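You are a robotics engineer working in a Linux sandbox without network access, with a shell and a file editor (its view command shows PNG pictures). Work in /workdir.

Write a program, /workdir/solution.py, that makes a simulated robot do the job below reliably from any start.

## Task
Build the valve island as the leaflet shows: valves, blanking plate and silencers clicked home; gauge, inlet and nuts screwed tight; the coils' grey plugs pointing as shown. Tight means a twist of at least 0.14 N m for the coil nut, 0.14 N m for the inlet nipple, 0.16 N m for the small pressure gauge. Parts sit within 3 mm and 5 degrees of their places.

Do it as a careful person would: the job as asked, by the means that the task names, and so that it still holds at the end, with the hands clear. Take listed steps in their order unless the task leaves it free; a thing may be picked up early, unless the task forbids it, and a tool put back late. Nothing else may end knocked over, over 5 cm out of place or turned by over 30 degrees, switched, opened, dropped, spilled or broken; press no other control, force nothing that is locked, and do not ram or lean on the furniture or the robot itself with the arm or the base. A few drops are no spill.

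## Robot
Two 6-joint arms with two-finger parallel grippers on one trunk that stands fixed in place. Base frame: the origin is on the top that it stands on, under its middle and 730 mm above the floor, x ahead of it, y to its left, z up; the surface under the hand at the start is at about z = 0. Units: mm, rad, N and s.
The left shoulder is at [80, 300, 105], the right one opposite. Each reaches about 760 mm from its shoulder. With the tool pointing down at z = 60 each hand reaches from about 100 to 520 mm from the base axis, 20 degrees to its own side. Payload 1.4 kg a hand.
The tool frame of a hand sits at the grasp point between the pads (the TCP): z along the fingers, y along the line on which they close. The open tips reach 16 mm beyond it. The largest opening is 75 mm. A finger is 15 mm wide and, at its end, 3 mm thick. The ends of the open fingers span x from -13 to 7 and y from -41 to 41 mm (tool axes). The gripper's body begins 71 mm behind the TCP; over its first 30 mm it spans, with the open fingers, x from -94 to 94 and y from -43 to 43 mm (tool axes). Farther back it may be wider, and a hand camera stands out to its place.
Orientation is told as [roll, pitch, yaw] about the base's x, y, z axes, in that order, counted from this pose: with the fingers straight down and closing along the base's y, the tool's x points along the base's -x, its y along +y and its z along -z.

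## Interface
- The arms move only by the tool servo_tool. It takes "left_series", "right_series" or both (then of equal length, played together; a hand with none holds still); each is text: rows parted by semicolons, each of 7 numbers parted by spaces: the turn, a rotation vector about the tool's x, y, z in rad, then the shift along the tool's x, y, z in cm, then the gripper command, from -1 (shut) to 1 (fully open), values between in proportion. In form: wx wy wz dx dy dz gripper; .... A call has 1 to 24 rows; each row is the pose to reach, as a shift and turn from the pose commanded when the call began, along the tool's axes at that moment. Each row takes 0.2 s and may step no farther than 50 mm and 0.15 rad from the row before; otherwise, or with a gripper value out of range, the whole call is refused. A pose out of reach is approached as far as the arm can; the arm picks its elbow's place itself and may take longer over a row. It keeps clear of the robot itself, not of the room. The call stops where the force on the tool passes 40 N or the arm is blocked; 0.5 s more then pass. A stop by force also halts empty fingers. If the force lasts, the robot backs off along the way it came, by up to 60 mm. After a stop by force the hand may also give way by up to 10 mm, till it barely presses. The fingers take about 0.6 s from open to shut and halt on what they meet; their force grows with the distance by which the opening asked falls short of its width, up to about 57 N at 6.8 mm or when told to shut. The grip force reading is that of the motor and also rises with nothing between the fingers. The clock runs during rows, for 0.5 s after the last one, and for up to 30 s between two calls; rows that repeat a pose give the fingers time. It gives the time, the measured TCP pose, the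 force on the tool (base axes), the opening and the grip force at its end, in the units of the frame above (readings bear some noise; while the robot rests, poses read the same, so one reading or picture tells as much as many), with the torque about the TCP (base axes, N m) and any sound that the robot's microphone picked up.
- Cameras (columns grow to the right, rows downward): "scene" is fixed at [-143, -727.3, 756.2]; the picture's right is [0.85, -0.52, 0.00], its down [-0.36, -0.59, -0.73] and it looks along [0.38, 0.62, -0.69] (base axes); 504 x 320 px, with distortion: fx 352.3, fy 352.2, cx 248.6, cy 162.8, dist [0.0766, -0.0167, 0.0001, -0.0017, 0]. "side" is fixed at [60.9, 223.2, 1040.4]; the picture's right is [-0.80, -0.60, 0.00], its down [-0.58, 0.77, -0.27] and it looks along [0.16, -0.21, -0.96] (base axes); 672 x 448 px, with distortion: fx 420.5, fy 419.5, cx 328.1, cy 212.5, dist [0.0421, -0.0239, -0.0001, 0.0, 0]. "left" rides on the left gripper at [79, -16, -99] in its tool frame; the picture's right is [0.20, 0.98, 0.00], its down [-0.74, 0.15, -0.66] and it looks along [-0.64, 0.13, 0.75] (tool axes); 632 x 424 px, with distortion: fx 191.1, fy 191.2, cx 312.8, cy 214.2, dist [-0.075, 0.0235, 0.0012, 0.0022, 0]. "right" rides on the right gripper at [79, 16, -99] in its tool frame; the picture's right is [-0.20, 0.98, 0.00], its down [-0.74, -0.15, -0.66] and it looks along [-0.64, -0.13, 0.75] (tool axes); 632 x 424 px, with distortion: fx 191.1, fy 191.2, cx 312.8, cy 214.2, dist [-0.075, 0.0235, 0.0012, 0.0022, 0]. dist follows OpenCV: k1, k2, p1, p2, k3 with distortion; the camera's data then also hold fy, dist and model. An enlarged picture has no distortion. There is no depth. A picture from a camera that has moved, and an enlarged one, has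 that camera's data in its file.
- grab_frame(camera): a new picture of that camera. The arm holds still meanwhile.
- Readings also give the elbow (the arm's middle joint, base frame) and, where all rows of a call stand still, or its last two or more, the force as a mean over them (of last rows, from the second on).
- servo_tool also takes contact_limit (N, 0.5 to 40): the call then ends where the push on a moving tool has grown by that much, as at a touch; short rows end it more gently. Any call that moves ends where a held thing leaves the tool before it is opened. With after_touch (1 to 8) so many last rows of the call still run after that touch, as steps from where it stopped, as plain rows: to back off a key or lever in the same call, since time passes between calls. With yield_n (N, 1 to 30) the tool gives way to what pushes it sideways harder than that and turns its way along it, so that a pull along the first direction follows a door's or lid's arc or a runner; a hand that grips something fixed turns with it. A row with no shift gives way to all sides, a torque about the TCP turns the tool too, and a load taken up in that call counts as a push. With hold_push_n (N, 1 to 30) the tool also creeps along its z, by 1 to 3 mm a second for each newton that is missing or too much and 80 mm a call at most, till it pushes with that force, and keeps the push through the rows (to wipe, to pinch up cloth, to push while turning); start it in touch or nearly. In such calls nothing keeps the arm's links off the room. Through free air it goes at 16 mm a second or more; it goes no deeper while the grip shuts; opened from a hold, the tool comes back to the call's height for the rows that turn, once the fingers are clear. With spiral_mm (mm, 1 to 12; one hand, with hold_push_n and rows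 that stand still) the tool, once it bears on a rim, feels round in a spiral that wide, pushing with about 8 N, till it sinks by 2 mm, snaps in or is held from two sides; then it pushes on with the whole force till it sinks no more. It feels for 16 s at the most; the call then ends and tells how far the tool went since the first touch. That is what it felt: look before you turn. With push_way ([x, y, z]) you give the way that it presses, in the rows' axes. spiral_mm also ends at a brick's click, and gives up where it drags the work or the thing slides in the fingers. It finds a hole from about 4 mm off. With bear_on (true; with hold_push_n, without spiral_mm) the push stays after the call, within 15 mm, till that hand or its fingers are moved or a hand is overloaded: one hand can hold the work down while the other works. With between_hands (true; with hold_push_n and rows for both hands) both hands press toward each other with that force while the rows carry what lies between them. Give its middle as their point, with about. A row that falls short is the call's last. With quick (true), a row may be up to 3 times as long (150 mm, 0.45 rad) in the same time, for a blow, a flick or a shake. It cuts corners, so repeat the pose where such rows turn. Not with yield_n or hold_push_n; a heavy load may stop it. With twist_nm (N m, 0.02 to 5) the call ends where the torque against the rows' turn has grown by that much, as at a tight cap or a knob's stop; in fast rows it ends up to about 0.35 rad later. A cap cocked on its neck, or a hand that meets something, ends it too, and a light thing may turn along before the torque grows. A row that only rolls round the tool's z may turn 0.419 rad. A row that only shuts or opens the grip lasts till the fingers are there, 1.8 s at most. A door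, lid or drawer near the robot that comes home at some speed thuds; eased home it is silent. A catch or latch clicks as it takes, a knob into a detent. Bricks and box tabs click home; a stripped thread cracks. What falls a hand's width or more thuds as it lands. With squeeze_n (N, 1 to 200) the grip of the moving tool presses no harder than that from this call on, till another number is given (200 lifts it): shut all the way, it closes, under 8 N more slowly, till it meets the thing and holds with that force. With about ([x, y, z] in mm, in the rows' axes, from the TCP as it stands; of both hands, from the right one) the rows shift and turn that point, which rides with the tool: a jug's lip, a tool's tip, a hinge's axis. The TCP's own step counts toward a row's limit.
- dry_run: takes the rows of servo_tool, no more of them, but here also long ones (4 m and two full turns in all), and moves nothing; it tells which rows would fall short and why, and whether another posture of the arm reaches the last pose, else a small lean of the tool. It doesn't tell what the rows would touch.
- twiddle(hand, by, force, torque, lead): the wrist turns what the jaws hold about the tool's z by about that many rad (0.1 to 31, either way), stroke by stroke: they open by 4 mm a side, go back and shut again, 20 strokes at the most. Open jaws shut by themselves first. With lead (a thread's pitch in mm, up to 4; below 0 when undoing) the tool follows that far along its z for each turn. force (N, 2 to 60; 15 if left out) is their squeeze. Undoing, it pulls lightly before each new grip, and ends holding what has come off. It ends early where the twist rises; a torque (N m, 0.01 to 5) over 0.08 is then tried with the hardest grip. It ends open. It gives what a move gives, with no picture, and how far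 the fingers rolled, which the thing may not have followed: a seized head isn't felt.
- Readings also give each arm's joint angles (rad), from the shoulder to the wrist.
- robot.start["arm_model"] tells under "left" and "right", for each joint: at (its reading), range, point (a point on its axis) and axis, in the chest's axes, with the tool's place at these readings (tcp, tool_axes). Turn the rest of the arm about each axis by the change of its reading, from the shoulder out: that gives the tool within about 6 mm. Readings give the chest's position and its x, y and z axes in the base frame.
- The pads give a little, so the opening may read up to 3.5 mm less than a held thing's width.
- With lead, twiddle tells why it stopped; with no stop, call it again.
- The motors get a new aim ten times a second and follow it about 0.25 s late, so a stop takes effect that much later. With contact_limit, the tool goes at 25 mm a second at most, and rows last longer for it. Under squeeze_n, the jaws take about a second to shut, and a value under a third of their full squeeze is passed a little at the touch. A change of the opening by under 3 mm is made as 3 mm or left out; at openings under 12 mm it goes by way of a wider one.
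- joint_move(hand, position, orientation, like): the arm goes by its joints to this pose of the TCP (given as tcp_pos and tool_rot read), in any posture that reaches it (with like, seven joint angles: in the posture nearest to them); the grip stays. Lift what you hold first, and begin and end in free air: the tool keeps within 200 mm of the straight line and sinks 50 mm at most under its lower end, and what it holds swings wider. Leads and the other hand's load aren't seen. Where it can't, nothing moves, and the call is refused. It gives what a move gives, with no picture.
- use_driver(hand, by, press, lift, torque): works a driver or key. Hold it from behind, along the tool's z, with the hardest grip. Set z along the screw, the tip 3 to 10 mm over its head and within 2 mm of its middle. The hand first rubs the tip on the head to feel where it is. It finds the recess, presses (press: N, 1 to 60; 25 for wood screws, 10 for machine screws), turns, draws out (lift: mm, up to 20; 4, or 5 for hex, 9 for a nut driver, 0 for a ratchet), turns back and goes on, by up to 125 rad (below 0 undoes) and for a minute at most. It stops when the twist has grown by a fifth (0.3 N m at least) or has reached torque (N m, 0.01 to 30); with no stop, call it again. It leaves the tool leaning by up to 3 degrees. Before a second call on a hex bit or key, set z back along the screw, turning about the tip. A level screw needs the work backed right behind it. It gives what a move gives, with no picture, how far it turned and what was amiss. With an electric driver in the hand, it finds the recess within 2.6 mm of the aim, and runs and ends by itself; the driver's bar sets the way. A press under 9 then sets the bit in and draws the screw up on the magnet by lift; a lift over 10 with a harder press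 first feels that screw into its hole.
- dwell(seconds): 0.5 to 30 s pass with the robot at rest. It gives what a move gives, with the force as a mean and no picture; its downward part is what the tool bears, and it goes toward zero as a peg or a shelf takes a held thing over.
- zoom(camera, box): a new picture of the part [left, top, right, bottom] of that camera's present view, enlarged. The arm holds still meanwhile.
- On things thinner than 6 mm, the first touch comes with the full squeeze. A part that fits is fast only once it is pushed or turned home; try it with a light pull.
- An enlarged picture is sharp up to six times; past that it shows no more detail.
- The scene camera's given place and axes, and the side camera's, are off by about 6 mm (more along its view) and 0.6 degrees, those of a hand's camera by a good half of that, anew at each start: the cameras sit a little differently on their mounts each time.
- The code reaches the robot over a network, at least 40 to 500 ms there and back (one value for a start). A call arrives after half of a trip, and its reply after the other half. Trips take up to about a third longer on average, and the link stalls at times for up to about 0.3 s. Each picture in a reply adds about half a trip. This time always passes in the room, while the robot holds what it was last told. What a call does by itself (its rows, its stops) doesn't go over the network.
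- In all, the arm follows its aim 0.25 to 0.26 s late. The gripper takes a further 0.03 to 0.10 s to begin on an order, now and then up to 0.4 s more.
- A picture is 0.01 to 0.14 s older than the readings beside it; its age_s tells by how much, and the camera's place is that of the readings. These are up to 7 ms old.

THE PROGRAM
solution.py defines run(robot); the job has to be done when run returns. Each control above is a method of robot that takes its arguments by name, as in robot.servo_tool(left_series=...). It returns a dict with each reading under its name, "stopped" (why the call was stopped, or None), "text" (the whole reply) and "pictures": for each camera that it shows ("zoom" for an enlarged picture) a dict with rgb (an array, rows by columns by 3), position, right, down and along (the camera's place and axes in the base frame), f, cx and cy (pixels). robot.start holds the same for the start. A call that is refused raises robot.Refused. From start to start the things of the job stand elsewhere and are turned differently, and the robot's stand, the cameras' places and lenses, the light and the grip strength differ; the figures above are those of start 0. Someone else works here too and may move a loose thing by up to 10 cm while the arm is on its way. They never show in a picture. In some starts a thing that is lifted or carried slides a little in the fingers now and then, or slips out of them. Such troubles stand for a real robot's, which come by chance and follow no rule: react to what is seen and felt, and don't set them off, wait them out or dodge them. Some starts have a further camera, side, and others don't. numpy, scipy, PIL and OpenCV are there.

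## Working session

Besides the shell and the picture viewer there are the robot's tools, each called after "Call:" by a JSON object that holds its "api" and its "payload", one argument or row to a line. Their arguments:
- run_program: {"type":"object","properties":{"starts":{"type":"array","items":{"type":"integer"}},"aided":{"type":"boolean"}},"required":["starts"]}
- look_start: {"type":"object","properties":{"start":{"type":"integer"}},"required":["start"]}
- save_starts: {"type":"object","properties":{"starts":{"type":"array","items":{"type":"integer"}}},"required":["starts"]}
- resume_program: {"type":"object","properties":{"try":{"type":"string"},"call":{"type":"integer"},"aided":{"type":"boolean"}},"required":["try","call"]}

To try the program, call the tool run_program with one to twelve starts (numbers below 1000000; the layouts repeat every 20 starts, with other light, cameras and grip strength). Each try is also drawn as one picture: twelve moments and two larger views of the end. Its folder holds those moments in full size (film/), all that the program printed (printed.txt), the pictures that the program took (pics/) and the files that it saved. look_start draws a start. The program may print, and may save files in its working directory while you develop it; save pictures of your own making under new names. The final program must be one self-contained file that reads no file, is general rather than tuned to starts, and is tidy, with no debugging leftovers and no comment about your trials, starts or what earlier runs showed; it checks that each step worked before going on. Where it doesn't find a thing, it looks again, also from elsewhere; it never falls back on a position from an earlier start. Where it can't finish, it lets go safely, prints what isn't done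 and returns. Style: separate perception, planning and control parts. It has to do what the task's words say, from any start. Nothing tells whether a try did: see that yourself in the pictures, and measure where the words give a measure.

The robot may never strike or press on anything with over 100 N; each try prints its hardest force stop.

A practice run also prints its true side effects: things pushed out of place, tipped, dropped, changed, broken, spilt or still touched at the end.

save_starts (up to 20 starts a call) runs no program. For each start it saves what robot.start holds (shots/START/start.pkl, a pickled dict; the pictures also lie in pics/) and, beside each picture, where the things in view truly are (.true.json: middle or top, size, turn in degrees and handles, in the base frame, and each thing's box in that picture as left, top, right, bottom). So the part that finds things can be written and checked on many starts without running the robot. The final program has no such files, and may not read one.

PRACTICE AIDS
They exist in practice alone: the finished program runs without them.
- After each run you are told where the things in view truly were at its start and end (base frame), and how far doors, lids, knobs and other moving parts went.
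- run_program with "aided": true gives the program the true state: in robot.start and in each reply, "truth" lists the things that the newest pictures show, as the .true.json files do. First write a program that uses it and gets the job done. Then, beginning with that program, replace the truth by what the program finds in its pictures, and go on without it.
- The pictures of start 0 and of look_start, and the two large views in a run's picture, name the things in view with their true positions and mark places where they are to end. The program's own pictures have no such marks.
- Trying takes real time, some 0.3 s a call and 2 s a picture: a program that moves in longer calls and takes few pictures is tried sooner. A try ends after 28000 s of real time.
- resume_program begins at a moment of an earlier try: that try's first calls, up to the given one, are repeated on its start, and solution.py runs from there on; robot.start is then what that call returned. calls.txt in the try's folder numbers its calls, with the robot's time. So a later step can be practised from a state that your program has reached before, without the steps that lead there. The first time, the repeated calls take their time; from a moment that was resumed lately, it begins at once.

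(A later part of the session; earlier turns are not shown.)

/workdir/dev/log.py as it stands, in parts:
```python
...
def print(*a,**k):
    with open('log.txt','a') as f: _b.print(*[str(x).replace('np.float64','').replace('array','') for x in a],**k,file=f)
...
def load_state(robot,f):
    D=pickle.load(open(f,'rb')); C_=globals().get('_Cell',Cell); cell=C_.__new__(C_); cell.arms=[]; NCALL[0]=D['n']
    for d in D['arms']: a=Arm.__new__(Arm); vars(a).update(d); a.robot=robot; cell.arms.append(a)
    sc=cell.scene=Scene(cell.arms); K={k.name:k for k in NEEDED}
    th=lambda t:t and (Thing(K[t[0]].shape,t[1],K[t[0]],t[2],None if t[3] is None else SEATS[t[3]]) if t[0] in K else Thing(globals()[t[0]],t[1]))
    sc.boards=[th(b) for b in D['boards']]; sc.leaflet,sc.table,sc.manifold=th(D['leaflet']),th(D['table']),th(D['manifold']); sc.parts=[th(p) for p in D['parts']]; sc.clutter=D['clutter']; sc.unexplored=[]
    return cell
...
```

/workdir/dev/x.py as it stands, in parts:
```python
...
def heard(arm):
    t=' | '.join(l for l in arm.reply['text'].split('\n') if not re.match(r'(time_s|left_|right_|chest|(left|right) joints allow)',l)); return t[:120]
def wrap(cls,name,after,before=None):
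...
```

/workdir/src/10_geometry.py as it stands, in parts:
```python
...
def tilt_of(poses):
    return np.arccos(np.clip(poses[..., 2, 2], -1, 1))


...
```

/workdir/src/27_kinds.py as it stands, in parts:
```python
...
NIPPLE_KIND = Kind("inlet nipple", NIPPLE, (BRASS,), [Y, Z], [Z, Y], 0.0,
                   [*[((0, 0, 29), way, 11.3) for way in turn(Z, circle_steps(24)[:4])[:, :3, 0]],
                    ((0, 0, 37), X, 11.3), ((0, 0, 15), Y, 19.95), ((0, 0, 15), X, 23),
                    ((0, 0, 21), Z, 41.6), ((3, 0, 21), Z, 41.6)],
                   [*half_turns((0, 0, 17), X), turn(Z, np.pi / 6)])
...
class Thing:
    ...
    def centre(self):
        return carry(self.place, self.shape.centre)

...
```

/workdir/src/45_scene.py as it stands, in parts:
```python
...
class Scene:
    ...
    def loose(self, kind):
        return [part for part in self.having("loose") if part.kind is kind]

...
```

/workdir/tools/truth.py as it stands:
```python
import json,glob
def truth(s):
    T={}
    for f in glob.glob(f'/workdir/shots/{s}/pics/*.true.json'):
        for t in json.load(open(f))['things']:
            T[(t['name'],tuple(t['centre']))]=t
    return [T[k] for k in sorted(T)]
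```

Call:
{"api": "run_program", "payload": {
  "starts": [34,55,36,37,38,39]
}}

```text
start 34: the program ran to its end; ended at 2164 s after 952 calls; force stops 0; side effects: none; picture: runs/025_start34/film.png
truly, at the start (base frame, mm): valve manifold middle [359.0, 11.0, 20.0], turned 113.0 degrees; solenoid coil middle [359.0, 263.0, 23.0], turned 46.0 degrees; solenoid coil middle [388.0, 436.0, 23.0], turned -60.0 degrees; solenoid coil middle [477.0, 327.0, 23.0], turned -158.0 degrees; blue valve middle [294.0, 232.0, 22.0], turned 54.0 degrees; coil nut middle [278.0, -203.0, 15.0], turned 11.0 degrees; red valve middle [252.0, 369.0, 22.0], turned -138.0 degrees; coil nut middle [339.0, -266.0, 15.0], turned 151.0 degrees; green valve middle [320.0, 315.0, 43.0], turned -90.0 degrees; coil nut middle [385.0, -174.0, 11.0], turned 39.0 degrees; blanking plate middle [319.0, -350.0, 17.0], turned 105.0 degrees; silencer middle [465.0, -201.0, 17.0], turned 161.0 degrees; silencer middle [466.0, -324.0, 17.0], turned 168.0 degrees; inlet nipple middle [390.0, -425.0, 19.0], turned 158.0 degrees; small pressure gauge middle [487.0, -384.0, 27.0], turned 115.0 degrees; valve board middle [365.0, 315.0, 10.0], turned -90.0 degrees
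truly, at the end (base frame, mm): valve manifold middle [228.0, 25.0, 20.0], turned 149.0 degrees; solenoid coil middle [173.0, 33.0, 76.0], turned 148.0 degrees; solenoid coil middle [245.0, -11.0, 76.0], turned 147.0 degrees; solenoid coil middle [281.0, -33.0, 76.0], turned 147.0 degrees; blue valve middle [292.0, -14.0, 66.0], turned 148.0 degrees; coil nut middle [285.0, -26.0, 96.0], turned 156.0 degrees; red valve middle [256.0, 8.0, 66.0], turned 149.0 degrees; coil nut middle [249.0, -4.0, 96.0], turned -169.0 degrees; green valve middle [185.0, 51.0, 66.0], turned 149.0 degrees; coil nut middle [177.0, 40.0, 96.0], turned 127.0 degrees; blanking plate middle [221.0, 30.0, 40.0], turned -31.0 degrees; silencer middle [164.0, 89.0, 45.0], turned 48.0 degrees; silencer middle [142.0, 53.0, 45.0], turned 50.0 degrees; inlet nipple middle [122.0, 89.0, 45.0], turned 59.0 degrees; small pressure gauge middle [333.0, -38.0, 42.0], turned 25.0 degrees; valve board middle [365.0, 315.0, 10.0], turned -90.0 degrees

start 55: the program ran to its end; ended at 1068 s after 478 calls; force stops 0; side effects: none; picture: runs/025_start55/film.png
truly, at the start (base frame, mm): valve manifold middle [289.0, 45.0, 20.0], turned -9.0 degrees; solenoid coil middle [416.0, 412.0, 23.0], turned 146.0 degrees; solenoid coil middle [395.0, 267.0, 23.0], turned 134.0 degrees; solenoid coil middle [330.0, 286.0, 23.0], turned -171.0 degrees; blue valve middle [263.0, 246.0, 22.0], turned -114.0 degrees; coil nut middle [235.0, -139.0, 15.0], turned -100.0 degrees; red valve middle [275.0, 457.0, 22.0], turned 153.0 degrees; coil nut middle [268.0, -186.0, 15.0], turned -150.0 degrees; green valve middle [252.0, 335.0, 22.0], turned 89.0 degrees; coil nut middle [452.0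, -146.0, 11.0], turned 151.0 degrees; blanking plate middle [270.0, -335.0, 17.0], turned -90.0 degrees; silencer middle [303.0, -283.0, 17.0], turned 53.0 degrees; silencer middle [253.0, -277.0, 17.0], turned 11.0 degrees; inlet nipple middle [422.0, -266.0, 19.0], turned 160.0 degrees; small pressure gauge middle [288.0, -413.0, 20.0], turned -4.0 degrees; fittings board middle [315.0, -255.0, 13.0], turned -90.0 degrees
truly, at the end (base frame, mm): valve manifold middle [255.0, -7.0, 20.0], turned -25.0 degrees; solenoid coil middle [416.0, 412.0, 23.0], turned 146.0 degrees; solenoid coil middle [395.0, 267.0, 23.0], turned 134.0 degrees; solenoid coil middle [330.0, 286.0, 23.0], turned -171.0 degrees; blue valve middle [263.0, 246.0, 22.0], turned -114.0 degrees; coil nut middle [235.0, -139.0, 15.0], turned -100.0 degrees; red valve middle [275.0, 457.0, 22.0], turned 153.0 degrees; coil nut middle [268.0, -186.0, 15.0], turned -150.0 degrees; green valve middle [252.0, 335.0, 22.0], turned 89.0 degrees; coil nut middle [452.0, -146.0, 11.0], turned 151.0 degrees; blanking plate middle [270.0, -335.0, 17.0], turned -90.0 degrees; silencer middle [303.0, -283.0, 17.0], turned 53.0 degrees; silencer middle [253.0, -277.0, 17.0], turned 11.0 degrees; inlet nipple middle [305.0, -95.0, 12.0], turned 172.0 degrees; small pressure gauge middle [145.0, 45.0, 42.0], turned -36.0 degrees; valve board middle [317.0, 361.0, 10.0], turned -89.0 degrees

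start 36: the program ran to its end; ended at 2111 s after 899 calls; force stops 0; side effects: none; picture: runs/025_start36/film.png
truly, at the start (base frame, mm): valve manifold middle [307.0, 20.0, 20.0], turned -174.0 degrees; solenoid coil middle [343.0, 190.0, 23.0], turned -126.0 degrees; solenoid coil middle [426.0, 227.0, 23.0], turned -169.0 degrees; solenoid coil middle [408.0, 431.0, 23.0], turned -103.0 degrees; blue valve middle [245.0, 165.0, 13.0], turned -90.0 degrees; coil nut middle [247.0, -286.0, 15.0], turned -109.0 degrees; red valve middle [216.0, 354.0, 22.0], turned 87.0 degrees; coil nut middle [224.0, -212.0, 15.0], turned 48.0 degrees; green valve middle [228.0, 263.0, 22.0], turned -143.0 degrees; coil nut middle [395.0, -319.0, 15.0], turned -109.0 degrees; blanking plate middle [331.0, -268.0, 17.0], turned 173.0 degrees; silencer middle [359.0, -195.0, 16.0], turned 25.0 degrees; silencer middle [279.0, -430.0, 17.0], turned -43.0 degrees; inlet nipple middle [292.0, -364.0, 19.0], turned 158.0 degrees; small pressure gauge middle [432.0, -422.0, 27.0], turned -140.0 degrees; fittings board middle [310.0, -314.0, 13.0], turned -93.0 degrees
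truly, at the end (base frame, mm): valve manifold middle [217.0, 20.0, 20.0], turned 152.0 degrees; solenoid coil middle [235.0, -15.0, 76.0], turned 151.0 degrees; solenoid coil middle [272.0, -35.0, 76.0], turned 151.0 degrees; solenoid coil middle [161.0, 25.0, 76.0], turned 151.0 degrees; blue valve middle [283.0, -15.0, 66.0], turned 152.0 degrees; coil nut middle [276.0, -28.0, 96.0], turned -59.0 degrees; red valve middle [245.0, 5.0, 66.0], turned 152.0 degrees; coil nut middle [239.0, -8.0, 96.0], turned 119.0 degrees; green valve middle [171.0, 45.0, 66.0], turned 152.0 degrees; coil nut middle [165.0, 32.0, 96.0], turned -26.0 degrees; blanking plate middle [209.0, 24.0, 40.0], turned -28.0 degrees; silencer middle [149.0, 81.0, 45.0], turned 66.0 degrees; silencer middle [129.0, 44.0, 45.0], turned 4.0 degrees; inlet nipple middle [107.0, 79.0, 45.0], turned -59.0 degrees; small pressure gauge middle [324.0, -38.0, 42.0], turned 117.0 degrees; fittings board middle [310.0, -314.0, 13.0], turned -93.0 degrees

start 37: the program ran to its end; ended at 1188 s after 520 calls; force stops 0; side effects: none; picture: runs/025_start37/film.png
truly, at the start (base frame, mm): valve manifold middle [286.0, -60.0, 20.0], turned -42.0 degrees; solenoid coil middle [462.0, 129.0, 16.0], turned 33.0 degrees; solenoid coil middle [438.0, 305.0, 23.0], turned 147.0 degrees; solenoid coil middle [446.0, 238.0, 23.0], turned -121.0 degrees; blue valve middle [307.0, 176.0, 22.0], turned -95.0 degrees; coil nut middle [274.0, -335.0, 15.0], turned 174.0 degrees; red valve middle [308.0, 292.0, 22.0], turned -110.0 degrees; coil nut middle [311.0, -244.0, 15.0], turned -14.0 degrees; green valve middle [307.0, 240.0, 22.0], turned 86.0 degrees; coil nut middle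 [404.0, -488.0, 11.0], turned 10.0 degrees; blanking plate middle [338.0, -431.0, 17.0], turned -71.0 degrees; silencer middle [458.0, -513.0, 8.0], turned -62.0 degrees; silencer middle [444.0, -356.0, 17.0], turned 161.0 degrees; inlet nipple middle [369.0, -255.0, 19.0], turned 78.0 degrees; small pressure gauge middle [362.0, -328.0, 27.0], turned 94.0 degrees; valve board middle [350.0, 269.0, 10.0], turned -90.0 degrees
truly, at the end (base frame, mm): valve manifold middle [222.0, -27.0, 20.0], turned -41.0 degrees; solenoid coil middle [462.0, 129.0, 16.0], turned 33.0 degrees; solenoid coil middle [438.0, 305.0, 23.0], turned 147.0 degrees; solenoid coil middle [446.0, 238.0, 23.0], turned -121.0 degrees; blue valve middle [307.0, 176.0, 22.0], turned -94.0 degrees; coil nut middle [274.0, -335.0, 15.0], turned 174.0 degrees; red valve middle [308.0, 292.0, 22.0], turned -110.0 degrees; coil nut middle [312.0, -243.0, 15.0], turned -14.0 degrees; green valve middle [307.0, 240.0, 22.0], turned 86.0 degrees; coil nut middle [404.0, -488.0, 11.0], turned 10.0 degrees; blanking plate middle [338.0, -430.0, 17.0], turned -71.0 degrees; silencer middle [302.0, -70.0, 45.0], turned 108.0 degrees; silencer middle [444.0, -356.0, 17.0], turned 160.0 degrees; inlet nipple middle [315.0, -109.0, 45.0], turned 169.0 degrees; small pressure gauge middle [130.0, 53.0, 42.0], turned 140.0 degrees; black plug middle [256.0, 429.0, 7.0], turned 90.0 degrees

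start 38: the program ran to its end; ended at 2172 s after 975 calls; force stops 0; side effects: none; picture: runs/025_start38/film.png
truly, at the start (base frame, mm): valve manifold middle [291.0, -67.0, 20.0], turned 177.0 degrees; solenoid coil middle [470.0, 360.0, 16.0], turned 34.0 degrees; solenoid coil middle [405.0, 363.0, 15.0], turned 106.0 degrees; solenoid coil middle [386.0, 160.0, 23.0], turned 100.0 degrees; blue valve middle [293.0, 167.0, 22.0], turned 132.0 degrees; coil nut middle [268.0, -306.0, 15.0], turned -59.0 degrees; red valve middle [281.0, 314.0, 22.0], turned 10.0 degrees; coil nut middle [269.0, -370.0, 15.0], turned 13.0 degrees; green valve middle [332.0, 69.0, 17.0], turned -90.0 degrees; coil nut middle [363.0, -301.0, 15.0], turned 43.0 degrees; blanking plate middle [307.0, -527.0, 16.0], turned 32.0 degrees; silencer middle [382.0, -456.0, 17.0], turned 94.0 degrees; silencer middle [540.0, -317.0, 8.0], turned -48.0 degrees; inlet nipple middle [325.0, -447.0, 19.0], turned 173.0 degrees; small pressure gauge middle [529.0, -396.0, 20.0], turned -87.0 degrees; valve board middle [365.0, 215.0, 10.0], turned -90.0 degrees
truly, at the end (base frame, mm): valve manifold middle [225.0, 19.0, 20.0], turned 151.0 degrees; solenoid coil middle [243.0, -16.0, 76.0], turned 150.0 degrees; solenoid coil middle [170.0, 25.0, 76.0], turned 150.0 degrees; solenoid coil middle [279.0, -37.0, 76.0], turned 148.0 degrees; blue valve middle [290.0, -18.0, 66.0], turned 151.0 degrees; coil nut middle [284.0, -30.0, 96.0], turned 41.0 degrees; red valve middle [254.0, 3.0, 66.0], turned 150.0 degrees; coil nut middle [247.0, -9.0, 96.0], turned -174.0 degrees; green valve middle [181.0, 44.0, 65.0], turned 151.0 degrees; coil nut middle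 [174.0, 32.0, 96.0], turned -147.0 degrees; blanking plate middle [217.0, 24.0, 40.0], turned 150.0 degrees; silencer middle [138.0, 44.0, 45.0], turned -18.0 degrees; silencer middle [159.0, 81.0, 45.0], turned 95.0 degrees; inlet nipple middle [117.0, 80.0, 45.0], turned -61.0 degrees; small pressure gauge middle [331.0, -41.0, 42.0], turned -131.0 degrees; black plug middle [255.0, 379.0, 7.0], turned 90.0 degrees

start 39: the program ran to its end; ended at 1198 s after 530 calls; force stops 0; side effects: none; picture: runs/025_start39/film.png
truly, at the start (base frame, mm): valve manifold middle [285.0, -107.0, 20.0], turned -125.0 degrees; solenoid coil middle [495.0, 139.0, 23.0], turned -77.0 degrees; solenoid coil middle [526.0, 305.0, 12.0], turned -55.0 degrees; solenoid coil middle [347.0, 273.0, 23.0], turned -171.0 degrees; blue valve middle [309.0, 94.0, 22.0], turned -104.0 degrees; coil nut middle [284.0, -387.0, 15.0], turned -170.0 degrees; red valve middle [277.0, 293.0, 22.0], turned -18.0 degrees; coil nut middle [268.0, -328.0, 15.0], turned 45.0 degrees; green valve middle [320.0, 215.0, 43.0], turned -90.0 degrees; coil nut middle [443.0, -538.0, 11.0], turned -40.0 degrees; blanking plate middle [474.0, -384.0, 17.0], turned -25.0 degrees; silencer middle [295.0, -500.0, 17.0], turned 88.0 degrees; silencer middle [349.0, -353.0, 17.0], turned -118.0 degrees; inlet nipple middle [390.0, -338.0, 19.0], turned -145.0 degrees; small pressure gauge middle [488.0, -474.0, 27.0], turned 167.0 degrees; valve board middle [365.0, 215.0, 10.0], turned -90.0 degrees
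truly, at the end (base frame, mm): valve manifold middle [218.0, 11.0, 20.0], turned 147.0 degrees; solenoid coil middle [495.0, 139.0, 23.0], turned -77.0 degrees; solenoid coil middle [526.0, 305.0, 12.0], turned -55.0 degrees; solenoid coil middle [347.0, 273.0, 23.0], turned -171.0 degrees; blue valve middle [281.0, -30.0, 66.0], turned 147.0 degrees; coil nut middle [284.0, -387.0, 15.0], turned -170.0 degrees; red valve middle [203.0, -106.0, 34.0], turned 151.0 degrees; coil nut middle [268.0, -328.0, 15.0], turned 45.0 degrees; green valve middle [320.0, 215.0, 43.0], turned -90.0 degrees; coil nut middle [443.0, -538.0, 11.0], turned -40.0 degrees; blanking plate middle [474.0, -384.0, 17.0], turned -25.0 degrees; silencer middle [156.0, 77.0, 45.0], turned 60.0 degrees; silencer middle [133.0, 42.0, 45.0], turned -15.0 degrees; inlet nipple middle [114.0, 79.0, 45.0], turned -4.0 degrees; small pressure gauge middle [320.0, -55.0, 42.0], turned -135.0 degrees; black plug middle [256.0, 379.0, 7.0], turned 90.0 degrees
```

```bash
cd /workdir; for s in 55 37 39; do echo == $s; cut -c1-330 runs/025_start$s/log.txt | tail -n 42 | grep -v "^ *refit [0-9. d-]* gap[0-9.]*$"; done; tail -qn1 runs/025_start3[468]/log.txt
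```

```text
== 55
   found 14 err [ 0.02  0.27 -0.35] [1.96 1.95 1.87]
slid l [290.  45.] -9 -> [245.  -5.] -28 got [255. -10.] -26
[152 t223] gauge r stage [141. 145.   3.] c8 w40 [ 8. 50.] [ 286. -421.   20.]
gauge: the gauge is not where it was
    refit 0.03 -1.00 d7.1
  searched [167] [[ 286. -421.   20.]] missing []
[167 t243] gauge r stage [285. 101.   3.] c9 w40 [21. 28.] [ 239. -472.   20.]
[184 t261] gauge l SEAT c3 w40 [47.  0.] [270. 110.  19.]
gauge: the gauge lies otherwise than thought
    refit 0.93 0.83 d7.4
[188 t265] gauge l SEAT c3 w40 [47.  0.] [275. 105.  19.]
    refit 0.94 0.81 d1.8 gap38.3 (-0.0 -0.1 14.9) (-0.7 -0.1 4.3) 1.6:3 1.9:2 1.9:4 2.0:6 2.0:5 2.0:4 2.0:9 1.9:5 1.9:6 1.9:5 1.9:7 1.9:4 1.9:10 1.9:28 | 92 seated 0.96 0.50 z0.5 yaw0.2
[276 t370] inlet nipple r stage [165. -81.  10.] c16 w42 [37.  8.] [ 422. -269.   21.]
[292 t393] inlet nipple r stage [150. -90.  -0.] c10 w11 [45. 45.] [150. -90.  10.]
inlet nipple: the inlet nipple lies otherwise than thought
    refit 0.83 0.76 d11.5
[295 t403] inlet nipple r stage [ 478. -410.   10.] c16 w42 [31.  0.] [146. -84.  11.]
inlet nipple: the inlet nipple is not where it was
  searched [385] [[ 464. -409.   31.]] missing []
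[385 t478] inlet nipple r stage [165. -81.  10.] c17 w42 [37.  8.] [ 99. -56.   9.]
[402 t504] inlet nipple r stage [150. -90.  -0.] c11 w11 [45. 45.] [150. -90.  10.]
inlet nipple: the inlet nipple lies otherwise than thought
    refit 0.83 0.68 d10.8
[405 t514] inlet nipple r stage [165. -81.  10.] c16 w42 [38.  8.] [147. -86.  12.]
[420 t532] inlet nipple r stage [150. -90.  -0.] c10 w11 [45. 45.] [150. -90.  10.]
inlet nipple: the inlet nipple lies otherwise than thought
    refit 0.65 0.83 d10.2
[423 t542] inlet nipple r stage [150. -90.  -0.] c11 w20 [46. 38.] [148. -85.  11.]
  GO FAILED the right arm was stopped: stopped in row 17 (right hand): the held thing left the tool; the commanded pose is now the measured one right [ 1.87 -0.86  2.58  0.58  0.71 -0.99] [ 1.92 -0.39  2.72  0.6   0.65 -1.81] by hover
inlet nipple: the right arm was stopped: stopped in row 17 (right hand): the held thing left the tool; the commanded pose is now the measured one
  searched [447] [[160. -86. 143.]] missing []
  searched [457] [[304. -98.  13.]] missing []
  searched [467] [[305. -97.  13.]] missing []
  searched [477] [[305. -98.  13.]] missing []
Not done: the inlet nipple can't be fitted. Still to be fitted: inlet nipple, silencer, silencer, blue valve, red valve, blanking plate, green valve, coil, coil, coil, coil nut, coil nut, coil nut.
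END 478 t 1063 cpu 506 mb 454
== 37
slid r [287. -60.] -42 -> [215. -20.] -42 got [223. -25.] -41
[151 t213] gauge r SEAT c2 w40 [0. 0.] [ 362. -328.   33.]
gauge: the gauge is not where it was
    refit 0.14 -0.96 d7.0
  searched [165] [[ 362. -328.   33.]] missing []
[165 t228] gauge r stage [382. -11.  20.] c13 w40 [52. 37.] [ 303. -289.   20.]
gauge: the gauge lies otherwise than thought
    refit 0.83 0.70 d2.5
[169 t238] gauge r stage [382. -11.  20.] c13 w40 [52. 38.] [ 303. -287.   27.]
[184 t258] gauge l stage [379. 355.  12.] c7 w40 [30. 13.] [370.  10.  20.]
gauge: the gauge lies otherwise than thought
    refit 0.96 0.52 d7.9
[188 t266] gauge l stage [379. 355.  12.] c7 w40 [30. 13.] [377.  14.  20.]
[203 t281] gauge l SEAT c3 w40 [47.  0.] [370. 370.  28.]
    refit 0.96 0.84 d2.9 gap38.5 (0.3 3.4 17.8) (-1.0 -0.3 4.4) 1.4:3 1.6:3 1.6:6 1.6:5 1.6:6 1.6:5 1.6:8 1.6:6 1.6:2 1.6:1 1.7:4 1.7:7 1.7:6 1.6:7 1.7:3 1.7:30 | 74 seated 0.97 0.62 z0.5 yaw-0.7
[301 t396] inlet nipple r stage [ 428. -190.   10.] c16 w42 [30.  0.] [ 367. -255.   18.]
[318 t419] inlet nipple r stage [150. -90.  -0.] c10 w11 [45. 45.] [ 410. -190.   10.]
inlet nipple: the inlet nipple lies otherwise than thought
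    refit 0.84 0.71 d10.4
[321 t429] inlet nipple r stage [ 428. -190.   10.] c16 w42 [30.  0.] [ 409. -195.    9.]
[336 t448] inlet nipple r stage [150. -90.  -0.] c10 w11 [45. 45.] [ 410. -190.   10.]
inlet nipple: the inlet nipple lies otherwise than thought
    refit 0.85 0.46 d11.7
[339 t457] inlet nipple r stage [150. -90.  -0.] c11 w11 [53. 38.] [ 411. -183.   12.]
[354 t470] inlet nipple r SEAT c3 w11 [0. 0.] [150. -90.  17.]
    refit 0.84 0.77 d2.4 gap10.7 (-0.2 0.3 22.2) (-0.1 0.3 5.2) 2.6:2 2.6:1 2.6:0 2.6:-1 2.6:4 2.6:4 2.6:4 2.6:2 2.6:6 2.6:14 | -3 47 seated 0.84 0.63 z0.2 yaw0.7
[424 t568] silencer r SEAT c5 w15 [45. 45.] [ 449. -516.    7.]
silencer: the manifold is not where it was
    refit 0.82 0.81 d2.1 gap13.3 (3.8 -0.4 27.7) (0.0 -0.1 3.8) p8 (-0.0 -0.1 3.9) <439 heard: snap> p15 seated 0.79 0.00 z3.2 yaw1.7 seated 0.75 -0.02 z2.9 yaw1.2 gap13.3 p8 (0.3 -0.2 2.5) p15 (0.3 -0.2 2.6) p21 (0.3 -0.1 2.6) p26 (0.3 -0.1 2.7) p31 (0.3 -0.1 2.7) <461 stops so far: 1> p34 ISLAND 0.28 <463 stops so far: 1> <464
  searched [479] [[ 441. -365.   16.]] missing []
  searched [489] [[ 440. -364.   23.]] missing []
  searched [499] [[ 441. -364.   16.]] missing []
  searched [509] [[ 440. -364.   23.]] missing []
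  searched [519] [[ 440. -365.   23.]] missing []
Not done: the silencer can't be fitted. Still to be fitted: silencer, blue valve, red valve, blanking plate, green valve, coil, coil, coil, coil nut, coil nut, coil nut.
    <470 stops so far: 1> <472 stops so far: 1> <474 stops so far: 1> <476 stops so far: 1> <478 stops so far: 1> <480 stops so far: 1> <482 stops so far: 1> <484 stops so far: 1> <486 stops so far: 1> <488 stops so far: 1> <490 stops so far: 1> <492 stops so far: 1> <494 stops so far: 1> <496 stops so far: 1> <498 stops so far:
END 520 t 1063 cpu 422 mb 455
== 39
    refit 0.82 0.63 d8.7
[410 t555] silencer l SEAT c3 w15 [45. 45.] [ 355. -185.   13.]
    refit 0.82 0.66 d0.6 gap13.4 (0.6 -0.1 27.0) (-1.1 -1.6 3.9) p8 (-1.1 -1.5 3.8) <425 heard: snap> p15 seated 0.80 0.09 z2.7 yaw0.6 seated 0.81 0.02 z3.0 yaw0.4 gap13.4 p8 (-0.3 -0.4 2.2) p15 (-0.0 -0.4 2.3) p21 (0.1 -0.4 2.2) p26 (0.1 -0.4 2.2) p31 (0.1 -0.4 2.2) <447 stops so far: 1> p34 (0.3 -0.1 2.1) <449 stops so far: 1>
[452 t602] blue valve r stage [ 190. -570.   -0.] c9 w58 [38. 38.] [308. 108.  21.]
    <453 stops so far: 1> <454 stops so far: 1> <455 stops so far: 1> refit 0.73 0.94 d5.7 <457 stops so far: 1> <458 stops so far: 1> <459 stops so far: 1> gap57.7 <460 stops so far: 1> <462 stops so far: 1> <464 stops so far: 1> <465 stops so far: 1> <466 stops so far: 1> <467 stops so far: 1> <468 stops so far: 1> <469 stops 
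[469 t624] blue valve r SEAT c2 w58 [0. 0.] [ 190. -570.   17.]
blue valve: the blue valve lies otherwise than thought
    <470 stops so far: 1> <472 stops so far: 1> refit 0.82 0.98 d8.1
[473 t629] blue valve r SEAT c2 w58 [0. 0.] [ 197. -571.   17.]
    <474 stops so far: 1> <475 stops so far: 1> refit 0.80 0.98 d2.9 <477 stops so far: 1> <478 stops so far: 1> <479 stops so far: 1> gap57.7 <480 stops so far: 1> <482 stops so far: 1> HELD 0.80 d5.0 a1 (-2.4 -2.3 23.1) <484 stops so far: 1> <485 stops so far: 1> (-0.0 -0.1 5.8) <487 stops so far: 1> p8 (0.0 -0.1 5.8) <489 sto
[495 t672] red valve l stage [ 200. -110.   -0.] c11 w58 [22. 53.] [258. 293.  21.]
    <496 stops so far: 1> <497 stops so far: 1> <498 stops so far: 1> refit 0.83 0.94 d1.9 <500 stops so far: 1> <501 stops so far: 1> <502 stops so far: 1> gap57.6 <503 stops so far: 1> <505 stops so far: 1> <507 stops so far: 1> <508 stops so far: 1> <509 stops so far: 1> <510 stops so far: 1> <511 stops so far: 1> <512 stops 
[512 t693] red valve r SEAT c2 w58 [0. 0.] [ 200. -110.   17.]
    <513 stops so far: 1> <516 stops so far: 1> <518 stops so far: 1>
  GO FAILED the right arm was stopped: out of reach right [ 2.97 -0.7   2.06  3.21  0.16  3.02] [ 1.16 -0.12  2.15  1.08  0.01 -1.46] by hover
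red valve: the right arm was stopped: out of reach
[518 t700] red valve r SEAT c2 w58 [0. 0.] [ 200. -110.   17.]
red valve: a move was refused: row 1 steps farther than a row can; nothing moved
[519 t701] red valve r SEAT c2 w58 [8. 8.] [ 200. -110.   17.]
red valve: a move was refused: row 1 steps farther than a row can; nothing moved
[520 t702] red valve r SEAT c2 w58 [8. 8.] [ 200. -110.   17.]
red valve: a move was refused: row 1 steps farther than a row can; nothing moved
[521 t702] red valve r SEAT c3 w58 [8. 8.] [ 200. -110.   17.]
red valve: a move was refused: row 1 steps farther than a row can; nothing moved
[522 t703] red valve r SEAT c3 w58 [15. 15.] [ 200. -110.   17.]
red valve: a move was refused: row 1 steps farther than a row can; nothing moved
[523 t704] red valve r SEAT c3 w58 [0. 0.] [ 200. -110.   17.]
red valve: a move was refused: row 1 steps farther than a row can; nothing moved
[524 t705] red valve r SEAT c3 w58 [15. 15.] [ 200. -110.   17.]
red valve: a move was refused: row 1 steps farther than a row can; nothing moved
[525 t706] red valve r SEAT c2 w58 [0. 0.] [ 200. -110.   17.]
red valve: a move was refused: row 1 steps farther than a row can; nothing moved
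[526 t706] red valve r SEAT c3 w58 [8. 8.] [ 200. -110.   17.]
red valve: a move was refused: row 1 steps farther than a row can; nothing moved
[527 t707] red valve r SEAT c2 w58 [0. 0.] [ 200. -110.   17.]
red valve: a move was refused: row 1 steps farther than a row can; nothing moved
[528 t708] red valve r SEAT c3 w58 [15. 15.] [ 200. -110.   17.]
red valve: a move was refused: row 1 steps farther than a row can; nothing moved
[529 t708] red valve r SEAT c3 w58 [8. 8.] [ 200. -110.   17.]
red valve: a move was refused: row 1 steps farther than a row can; nothing moved
Not done: the red valve can't be fitted. Still to be fitted: red valve, blanking plate, green valve, coil, coil, coil, coil nut, coil nut, coil nut.
END 530 t 714 cpu 89 mb 458
END 952 t 1495 cpu 121 mb 537
END 899 t 1414 cpu 120 mb 457
END 975 t 1498 cpu 131 mb 457
```

```bash
cd /workdir && sed -i "s/(time_s|left_|right_|chest|(left|right) joints allow)/(time_s|left_|right_|chest|stops so far|(left|right) joints allow)/" dev/x.py; ls runs/025_start55/s | tr '\n' ' '; echo; ls runs/025_start37/s | tr '\n' ' ' | cut -c1-900; grep -o "<46[0-9][^>]*>" runs/025_start37/log.txt | head -5; sed -n 461,462p runs/025_start37/calls.txt | cut -c1-200; cat tools/sheet.py
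```

```text
0140_sight.jpg 0156_refit.jpg 0171_refit.jpg 0188_refit.jpg 0191_refit.jpg 0197_sight.jpg 0200_sight.jpg 0276_seated.jpg 0276_sight.jpg 0280_refit.jpg 0295_refit.jpg 0298_refit.jpg 0389_refit.jpg 0405_refit.jpg 0408_refit.jpg 0423_refit.jpg 0426_refit.jpg 
0139_sight.jpg 0154_refit.jpg 0169_refit.jpg 0172_refit.jpg 0188_refit.jpg 0191_refit.jpg 0206_refit.jpg 0212_sight.jpg 0215_sight.jpg 0301_seated.jpg 0301_sight.jpg 0305_refit.jpg 0321_refit.jpg 0324_refit.jpg 0339_refit.jpg 0342_refit.jpg 0358_refit.jpg 0364_sight.jpg 0367_sight.jpg 0424_seated.jpg 0424_sight.jpg 0427_refit.jpg 0433_sight.jpg 0436_sight.jpg 0438_sight.jpg 0443_seated.jpg 0443_sight.jpg 0446_seated.jpg 0446_sight.jpg 0451_sight.jpg 0453_sight.jpg 0455_sight.jpg 0457_sight.jpg 0459_sight.jpg 0462_sight.jpg 0466_seated.jpg 0466_sight.jpg 0469_seated.jpg 0469_sight.jpg 
<461 stops so far: 1>
<463 stops so far: 1>
<464 stops so far: 1>
<465 stops so far: 1>
<467 stops so far: 1>
461 952.9 s joint_move
462 953.0 s zoom
import sys, cv2, numpy as np
def sheet(files, out, cols=3, scale=1.0, crop=None, labels=None):
    ims=[]
    for i,f in enumerate(files):
        im=cv2.imread(f) if isinstance(f,str) else f
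        if im is None: im=np.zeros((50,50,3),np.uint8)
        if crop: im=im[crop[1]:crop[3],crop[0]:crop[2]]
        im=cv2.resize(im,None,fx=scale,fy=scale,interpolation=cv2.INTER_CUBIC if scale>1 else cv2.INTER_AREA)
        lab=labels[i] if labels else (f[-30:] if isinstance(f,str) else str(i))
        im=im.copy()
        cv2.putText(im,lab,(3,14),cv2.FONT_HERSHEY_SIMPLEX,0.45,(0,255,255),1)
        ims.append(im)
    h=max(i.shape[0] for i in ims); w=max(i.shape[1] for i in ims)
    rows=(len(ims)+cols-1)//cols
    S=np.zeros((rows*h,cols*w,3),np.uint8)
    for k,im in enumerate(ims):
        S[k//cols*h:k//cols*h+im.shape[0],k%cols*w:k%cols*w+im.shape[1]]=im
    cv2.imwrite(out,S)
if __name__=='__main__':
    sheet(sys.argv[4:],sys.argv[1],int(sys.argv[2]),float(sys.argv[3]))
```

```bash
cd /workdir && A=runs/025_start55/s; B=runs/025_start37/s; python tools/sheet.py /tmp/a.png 4 0.55 $A/0295_refit.jpg $A/0405_refit.jpg $A/0423_refit.jpg $B/0321_refit.jpg $B/0339_refit.jpg $B/0443_seated.jpg $B/0459_sight.jpg $B/0462_sight.jpg; sed -n 455,461p runs/025_start37/calls.txt | cut -c1-100; cat runs/025_start37/printed.txt | head -5 | cut -c1-300
```

```text
455 945.7 s zoom
456 947.9 s servo_tool
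457 948.1 s zoom
458 950.3 s servo_tool
459 950.4 s zoom
460 952.1 s servo_tool
461 952.9 s joint_move
```

View /tmp/a.png

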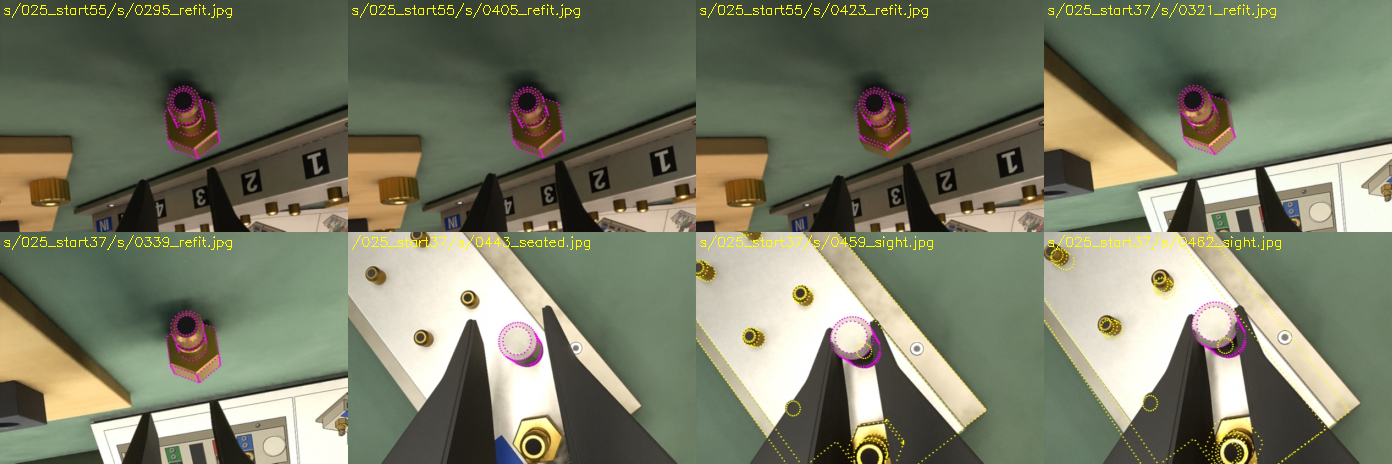

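```bash
cd /workdir && cat > /tmp/q.py <<'E'
import sys; sys.path[:0]=['dev']
from pt import *
for f in sorted(glob.glob('runs/0[12]*_start*/a.st'))+sorted(glob.glob('runs/025_start[53][57]/m*.st')):
    sc=load_state(None,f).scene
    for p in sc.loose(NIPPLE_KIND):
        u=p.place[2,:3]; print(f[5:],'roll %.0f tilt %.0f'%(np.degrees(np.arctan2(u[1],u[0]))%60,np.degrees(tilt_of(p.place))),p.centre.round(1))
E
python /tmp/q.py; python - <<'E'
import sys; sys.path.insert(0,'/workdir/tools')
from truth import truth
print([t for t in truth(17) if 'nipple' in t['name']])
E
```

```text
014_start28/a.st roll 60 tilt 91 [ 504.5 -234.3    7.9]
014_start29/a.st roll 60 tilt 90 [ 374.1 -209.4   17.8]
014_start30/a.st roll 0 tilt 90 [ 338.1 -231.6   20. ]
014_start31/a.st roll 0 tilt 89 [ 501.8 -348.    19.3]
014_start33/a.st roll 60 tilt 89 [ 291.6 -487.6   15.6]
014_start52/a.st roll 60 tilt 91 [ 390.4 -345.    16.3]
025_start34/a.st roll 60 tilt 91 [ 387.5 -429.5   17.9]
025_start36/a.st roll 60 tilt 89 [ 290.9 -368.1   18. ]
025_start37/a.st roll 59 tilt 89 [ 366.1 -252.9   18. ]
025_start38/a.st roll 59 tilt 90 [ 324.2 -453.5   18. ]
025_start39/a.st roll 60 tilt 90 [ 391.4 -345.1   18. ]
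025_start55/a.st roll 59 tilt 90 [ 421.6 -269.1   20.5]
025_start37/m165.st roll 0 tilt 90 [ 366.6 -254.5   17.9]
025_start37/m169.st roll 0 tilt 90 [ 366.6 -254.5   17.9]
025_start37/m184.st roll 0 tilt 90 [ 366.6 -254.5   17.9]
025_start37/m188.st roll 0 tilt 90 [ 366.6 -254.5   17.9]
025_start37/m203.st roll 0 tilt 90 [ 366.6 -254.5   17.9]
025_start37/m318.st roll 30 tilt 90 [ 410. -190.   10.]
025_start37/m321.st roll 60 tilt 90 [ 409.4 -195.3    8.9]
025_start37/m336.st roll 30 tilt 90 [ 410. -190.   10.]
025_start37/m339.st roll 0 tilt 90 [ 410.9 -182.5   11.5]
025_start37/m354.st roll 0 tilt 0 [150.  -90.   17.5]
025_start55/m167.st roll 59 tilt 90 [ 421.6 -269.1   20.5]
025_start55/m184.st roll 59 tilt 90 [ 421.6 -269.1   20.5]
025_start55/m188.st roll 59 tilt 90 [ 421.6 -269.1   20.5]
025_start55/m292.st roll 30 tilt 90 [150. -90.  10.]
025_start55/m295.st roll 1 tilt 90 [146.4 -84.4  10.9]
025_start55/m385.st roll 60 tilt 88 [ 98.9 -55.7   9. ]
025_start55/m402.st roll 30 tilt 90 [150. -90.  10.]
025_start55/m405.st roll 0 tilt 90 [147.1 -85.9  11.5]
025_start55/m420.st roll 30 tilt 90 [150. -90.  10.]
025_start55/m423.st roll 1 tilt 83 [148.3 -85.4  11.3]
025_start55/m447.st roll 58 tilt 79 [303.5 -97.5  13. ]
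[{'name': 'inlet nipple', 'centre': [369.0, -255.0, 19.0], 'size': [23.0, 20.0, 42.0], 'yaw': 78.0, 'tilt': 90, 'foot_top_z': [9.0, 29.0]}]
```

```bash
cd /workdir && sed -E 's/<[0-9]+ stops so far: [0-9]+> ?//g; s/ [0-9]\.[0-9]:-?[0-9]\b//g' runs/025_start38/log.txt | cut -c1-250
```

```text
   found 14 err [-0.66 -1.26 -0.55] [2.38 2.31 0.49]
slid r [292. -68.] 177 -> [215.  25.] 150 got [225.  21.] 151
[151 t224] gauge r stage [ 179. -105.    3.] c9 w40 [15. 54.] [ 536. -397.   20.]
    refit 0.86 0.80 d1.4 gap38.4
[166 t240] gauge l SEAT c3 w40 [47.  0.] [170. -90.  19.]
    refit 0.96 0.81 d5.0 gap38.4 (2.6 -5.6 21.0) (0.2 -3.2 7.8) (0.1 0.6 3.3) 1.4:32 | 79 seated 0.95 0.46 z0.1 yaw0.5
[284 t383] inlet nipple r stage [ 375. -189.   10.] c16 w42 [29.  0.] [ 324. -454.   18.]
    refit 0.81 0.89 d2.4 gap41.0
[300 t403] inlet nipple l stage [370. 310.   9.] c10 w11 [45. 45.] [ 360. -180.   10.]
inlet nipple: the inlet nipple lies otherwise than thought
    refit 0.86 0.81 d9.6
[304 t414] inlet nipple l stage [370. 310.   9.] c11 w11 [55. 38.] [ 360. -179.   12.]
    refit 0.86 0.80 d2.9 gap10.6
[320 t431] inlet nipple l SEAT c3 w11 [0. 0.] [370. 310.  26.]
    refit 0.88 0.98 d2.1 gap10.6 (-1.0 -1.6 23.4) (0.2 0.1 6.1) 1.7:23 | 78 seated 0.88 0.58 z0.3 yaw-1.2
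[418 t556] silencer r SEAT c6 w15 [53. 38.] [ 373. -458.   16.]
    refit 0.86 0.60 d1.8 gap13.4 (-3.6 0.1 20.7) (-0.3 -0.4 3.5) p8 (-0.3 -0.4 3.4) p15 (-0.3 -0.3 3.1) <437 heard: snap> p21 seated 0.82 0.12 z1.9 yaw1.2
[441 t580] silencer r stage [ 237. -179.    8.] c10 w15 [15. 15.] [ 548. -313.    7.]
    refit 0.92 0.97 d3.0 gap13.4 HELD 0.79 d4.2 a1
[456 t591] silencer l SEAT c4 w15 [45. 45.] [ 220. -150.    7.]
silencer: the silencer lies otherwise than thought
    refit 0.86 0.65 d7.7
[460 t596] silencer l SEAT c3 w15 [45. 45.] [ 215. -154.   11.]
    refit 0.86 0.63 d1.3 gap13.4 HELD 0.61 d1.8 a4 (2.0 -0.3 21.2) (-2.0 4.7 13.0) (0.5 -4.6 12.4) (0.2 0.3 12.1) (0.6 -0.2 12.0) HELD 0.77 d3.1 a9 (-0.5 -7.8 13.9) (-0.4 10.6 14.2) (0.2 -0.7 6.1) p8 (0.0 -0.8 3.3) <499 heard: snap> p15 seated 0.82 0
[503 t654] blue valve l stage [ 360. -180.   -0.] c8 w58 [52. 38.] [301. 152.  21.]
    refit 0.79 0.89 d1.8 gap57.6 HELD 0.74 d4.3 a1
[518 t672] blue valve r SEAT c2 w58 [0. 0.] [ 360. -180.   17.]
    refit 0.83 0.98 d4.5 gap57.6 (3.1 1.2 19.7) (-0.2 0.1 5.3) p8 (-0.3 0.1 5.3) p15 (-1.9 0.1 4.3) <536 heard: snap> p21 seated 0.85 0.95 z0.1 yaw-0.1
[540 t707] red valve l stage [ 230. -130.   -0.] c10 w58 [22. 53.] [263. 316.  21.]
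    refit 0.79 0.97 d3.3 gap57.6
[558 t727] red valve r SEAT c2 w58 [0. 0.] [ 230. -130.   17.]
    refit 0.87 0.94 d2.7 gap57.6 (1.9 0.1 19.2) (0.0 0.0 5.2) p8 (0.3 0.0 4.7) p15 (0.4 -0.0 3.4) <577 heard: snap> p21 seated 0.87 0.75 z-0.1 yaw-0.2
[581 t758] blanking plate r SEAT c4 w57 [15.  0.] [ 307. -530.   15.]
    refit 0.98 0.99 d3.7 gap57.3 (6.5 -0.0 19.6) (2.3 -1.2 -1.5) (-5.1 2.2 7.7) (-0.5 0.1 1.4) p8 (-0.5 0.0 1.3) p15 (-0.3 -0.0 1.1) <608 heard: snap> p21 seated 0.97 0.95 z0.1 yaw-0.1
[612 t803] green valve r stage [ 160. -140.   -0.] c14 w9 [32. 53.] [343.  79.  19.]
green valve: the green valve lies otherwise than thought
    refit 0.76 0.40 d119.5
[615 t817] green valve r stage [ 235. -148.   12.] c13 w58 [15.  0.] [349.  83.  25.]
green valve: the green valve lies otherwise than thought
    refit 0.71 0.98 d114.1
[618 t830] green valve r stage [ 160. -140.   -0.] c13 w9 [37. 45.] [345.  80.  24.]
    refit 0.76 0.64 d3.6 gap7.7 HELD 0.77 d4.2 a1
[634 t846] green valve r SEAT c3 w58 [8. 8.] [ 160. -140.   17.]
    refit 0.84 0.97 d3.7 gap57.6 (-3.0 -0.7 15.8) (-0.5 0.1 5.0) p8 (-0.6 0.1 4.7) p15 (-0.5 0.1 3.2) <653 heard: snap> p21 seated 0.89 0.90 z-0.0 yaw0.2
[657 t876] coil l SEAT c3 w43 [23. 22.] [388. 159.  23.]
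    refit 0.76 0.93 d1.8 gap43.2 (-1.1 -4.1 49.8) (2.3 1.0 36.8) (-0.3 -0.0 24.6) (1.2 0.2 7.3) (1.9 0.7 1.0) seated 0.76 0.58 z0.2 yaw-1.2
[683 t901] coil l SEAT c4 w23 [14.  8.] [471. 358.  17.]
    refit 0.76 0.83 d4.6 gap23.0 (-0.5 -3.7 48.4) (-0.1 -0.9 29.8) (-0.1 0.0 11.5) (-0.3 0.1 1.0) seated 0.82 0.92 z0.7 yaw0.4
[703 t926] coil l stage [325. 140.   8.] c8 w43 [47. 30.] [405. 366.  15.]
    refit 0.80 0.76 d1.4 gap43.5
[720 t942] coil l SEAT c3 w23 [15. 15.] [330. 140.  23.]
    refit 0.77 0.79 d3.4 gap23.4 HELD 0.66 d1.4 a4 (-0.3 -1.7 50.3) HELD 0.66 d1.0 a5 (0.7 -1.9 28.5) (0.5 -0.1 29.2) (0.7 -1.1 11.4) (0.1 -0.6 0.7) seated 0.77 0.72 z0.5 yaw0.4
[744 t968] coil nut r SEAT c4 w20 [0. 0.] [ 267. -308.   15.]
    refit 0.82 0.98 d2.2 gap19.8 (1.2 2.2 22.2) (-1.0 -0.2 4.8) 2.6:16 | 36 seated 0.85 0.72 z0.6 yaw-2.9
[831 t1161] coil nut r SEAT c4 w20 [0. 0.] [ 269. -373.   15.]
    refit 0.84 0.98 d1.3 gap19.8 (1.7 1.3 20.8) (-0.7 -0.2 4.6) 2.6:14 | 27 28 40 seated 0.83 0.53 z0.5 yaw2.9
[902 t1326] coil nut r SEAT c4 w20 [0. 0.] [ 362. -303.   15.]
    refit 0.84 0.97 d2.4 gap19.5 (2.7 0.4 18.3) (-0.4 0.0 4.3) 2.6:17 | 20 27 33 44 seated 0.87 0.82 z0.3 yaw0.7
The valve island is built.
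END 975 t 1498 cpu 131 mb 457
```

```bash
cd /workdir && grep -n "grounded\|support_gap\|rests_freely\|kind.shape\b" src/5*.py src/4*.py | cut -c1-170
```

```text
src/55_grasps.py:21:    shape, found = kind.shape, []
src/55_grasps.py:75:def grounded(shape, place):
src/55_grasps.py:84:    shape, grasps, rows = kind.shape, grasps_of(kind), []
src/55_grasps.py:86:        rest = grounded(shape, aligning(up, Z) @ inverse(shift(*shape.centre)))
src/55_grasps.py:91:            held = grounded(shape, edge @ turn(np.cross(Z, way), tip) @ inverse(edge) @ rest @ twin)
src/55_grasps.py:123:def rests_freely(shape, places, relief):
src/55_grasps.py:192:        spots = free_spots(self.scene, relief, self.reliefs, self.kind.shape.radius, self.shunned)
src/55_grasps.py:195:        free = rests_freely(self.kind.shape, rests.reshape(-1, 4, 4), relief).reshape(rests.shape[:3])
src/55_grasps.py:198:        alike = (np.abs(settled[hold, 2, 2]) > 0.99) & (self.kind.shape.folds > 2)
src/57_berth.py:44:        island.append((seat.kind.shape, place @ seat.centred))
src/40_finding.py:98:def support_gap(shape, places, ground):
src/40_finding.py:117:        found = fit_edges(kind.shape, start, pictures, bands, information(5, 0.15), others)
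src/40_finding.py:118:        return judge(kind.shape, found, pictures)
src/40_finding.py:130:    period = 2 * np.pi / min(kind.shape.folds, 12)
src/40_finding.py:131:    ups = [up for up in sphere_points(26 * min(kind.shape.folds, 3))
src/40_finding.py:134:    turns = turns.reshape(-1, 4, 4) @ inverse(shift(*kind.shape.centre))
src/40_finding.py:135:    return turns[kind.shape.unlike(turns, 0.2 * kind.shape.radius, 400)]
src/40_finding.py:142:        return moved(places, -support_gap(shape, places, ground)[:, None] * Z)
src/40_finding.py:145:        return shape.radius * np.clip(np.abs(support_gap(shape, places, ground)) - 3, 0, 12)
src/40_finding.py:147:    shape, reach = kind.shape, 2 + kind.shape.radius / 10
src/40_finding.py:225:                found.append((Thing(kind.shape, fit.place, kind), fit))
src/45_scene.py:14:    ups = carry(turn(Z, circle_steps(min(kind.shape.folds, 360))), [*kind.ups, -Z]).reshape(-1, 3) @ place[:3, :3].T
src/45_scene.py:15:    up, centre = ups[ups[:, 2].argmax()], pose(position=carry(place, kind.shape.centre))
src/45_scene.py:21:    lies = kind.shape.folds > 24 and np.hypot(*place[2, :2]) > 0.1
src/45_scene.py:27:    return joined([(MANIFOLD, np.eye(4)), *[(seat.kind.shape, seat.centred) for seat in seats]])
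src/45_scene.py:120:        gap = support_gap(part.shape, place, self.ground())
```

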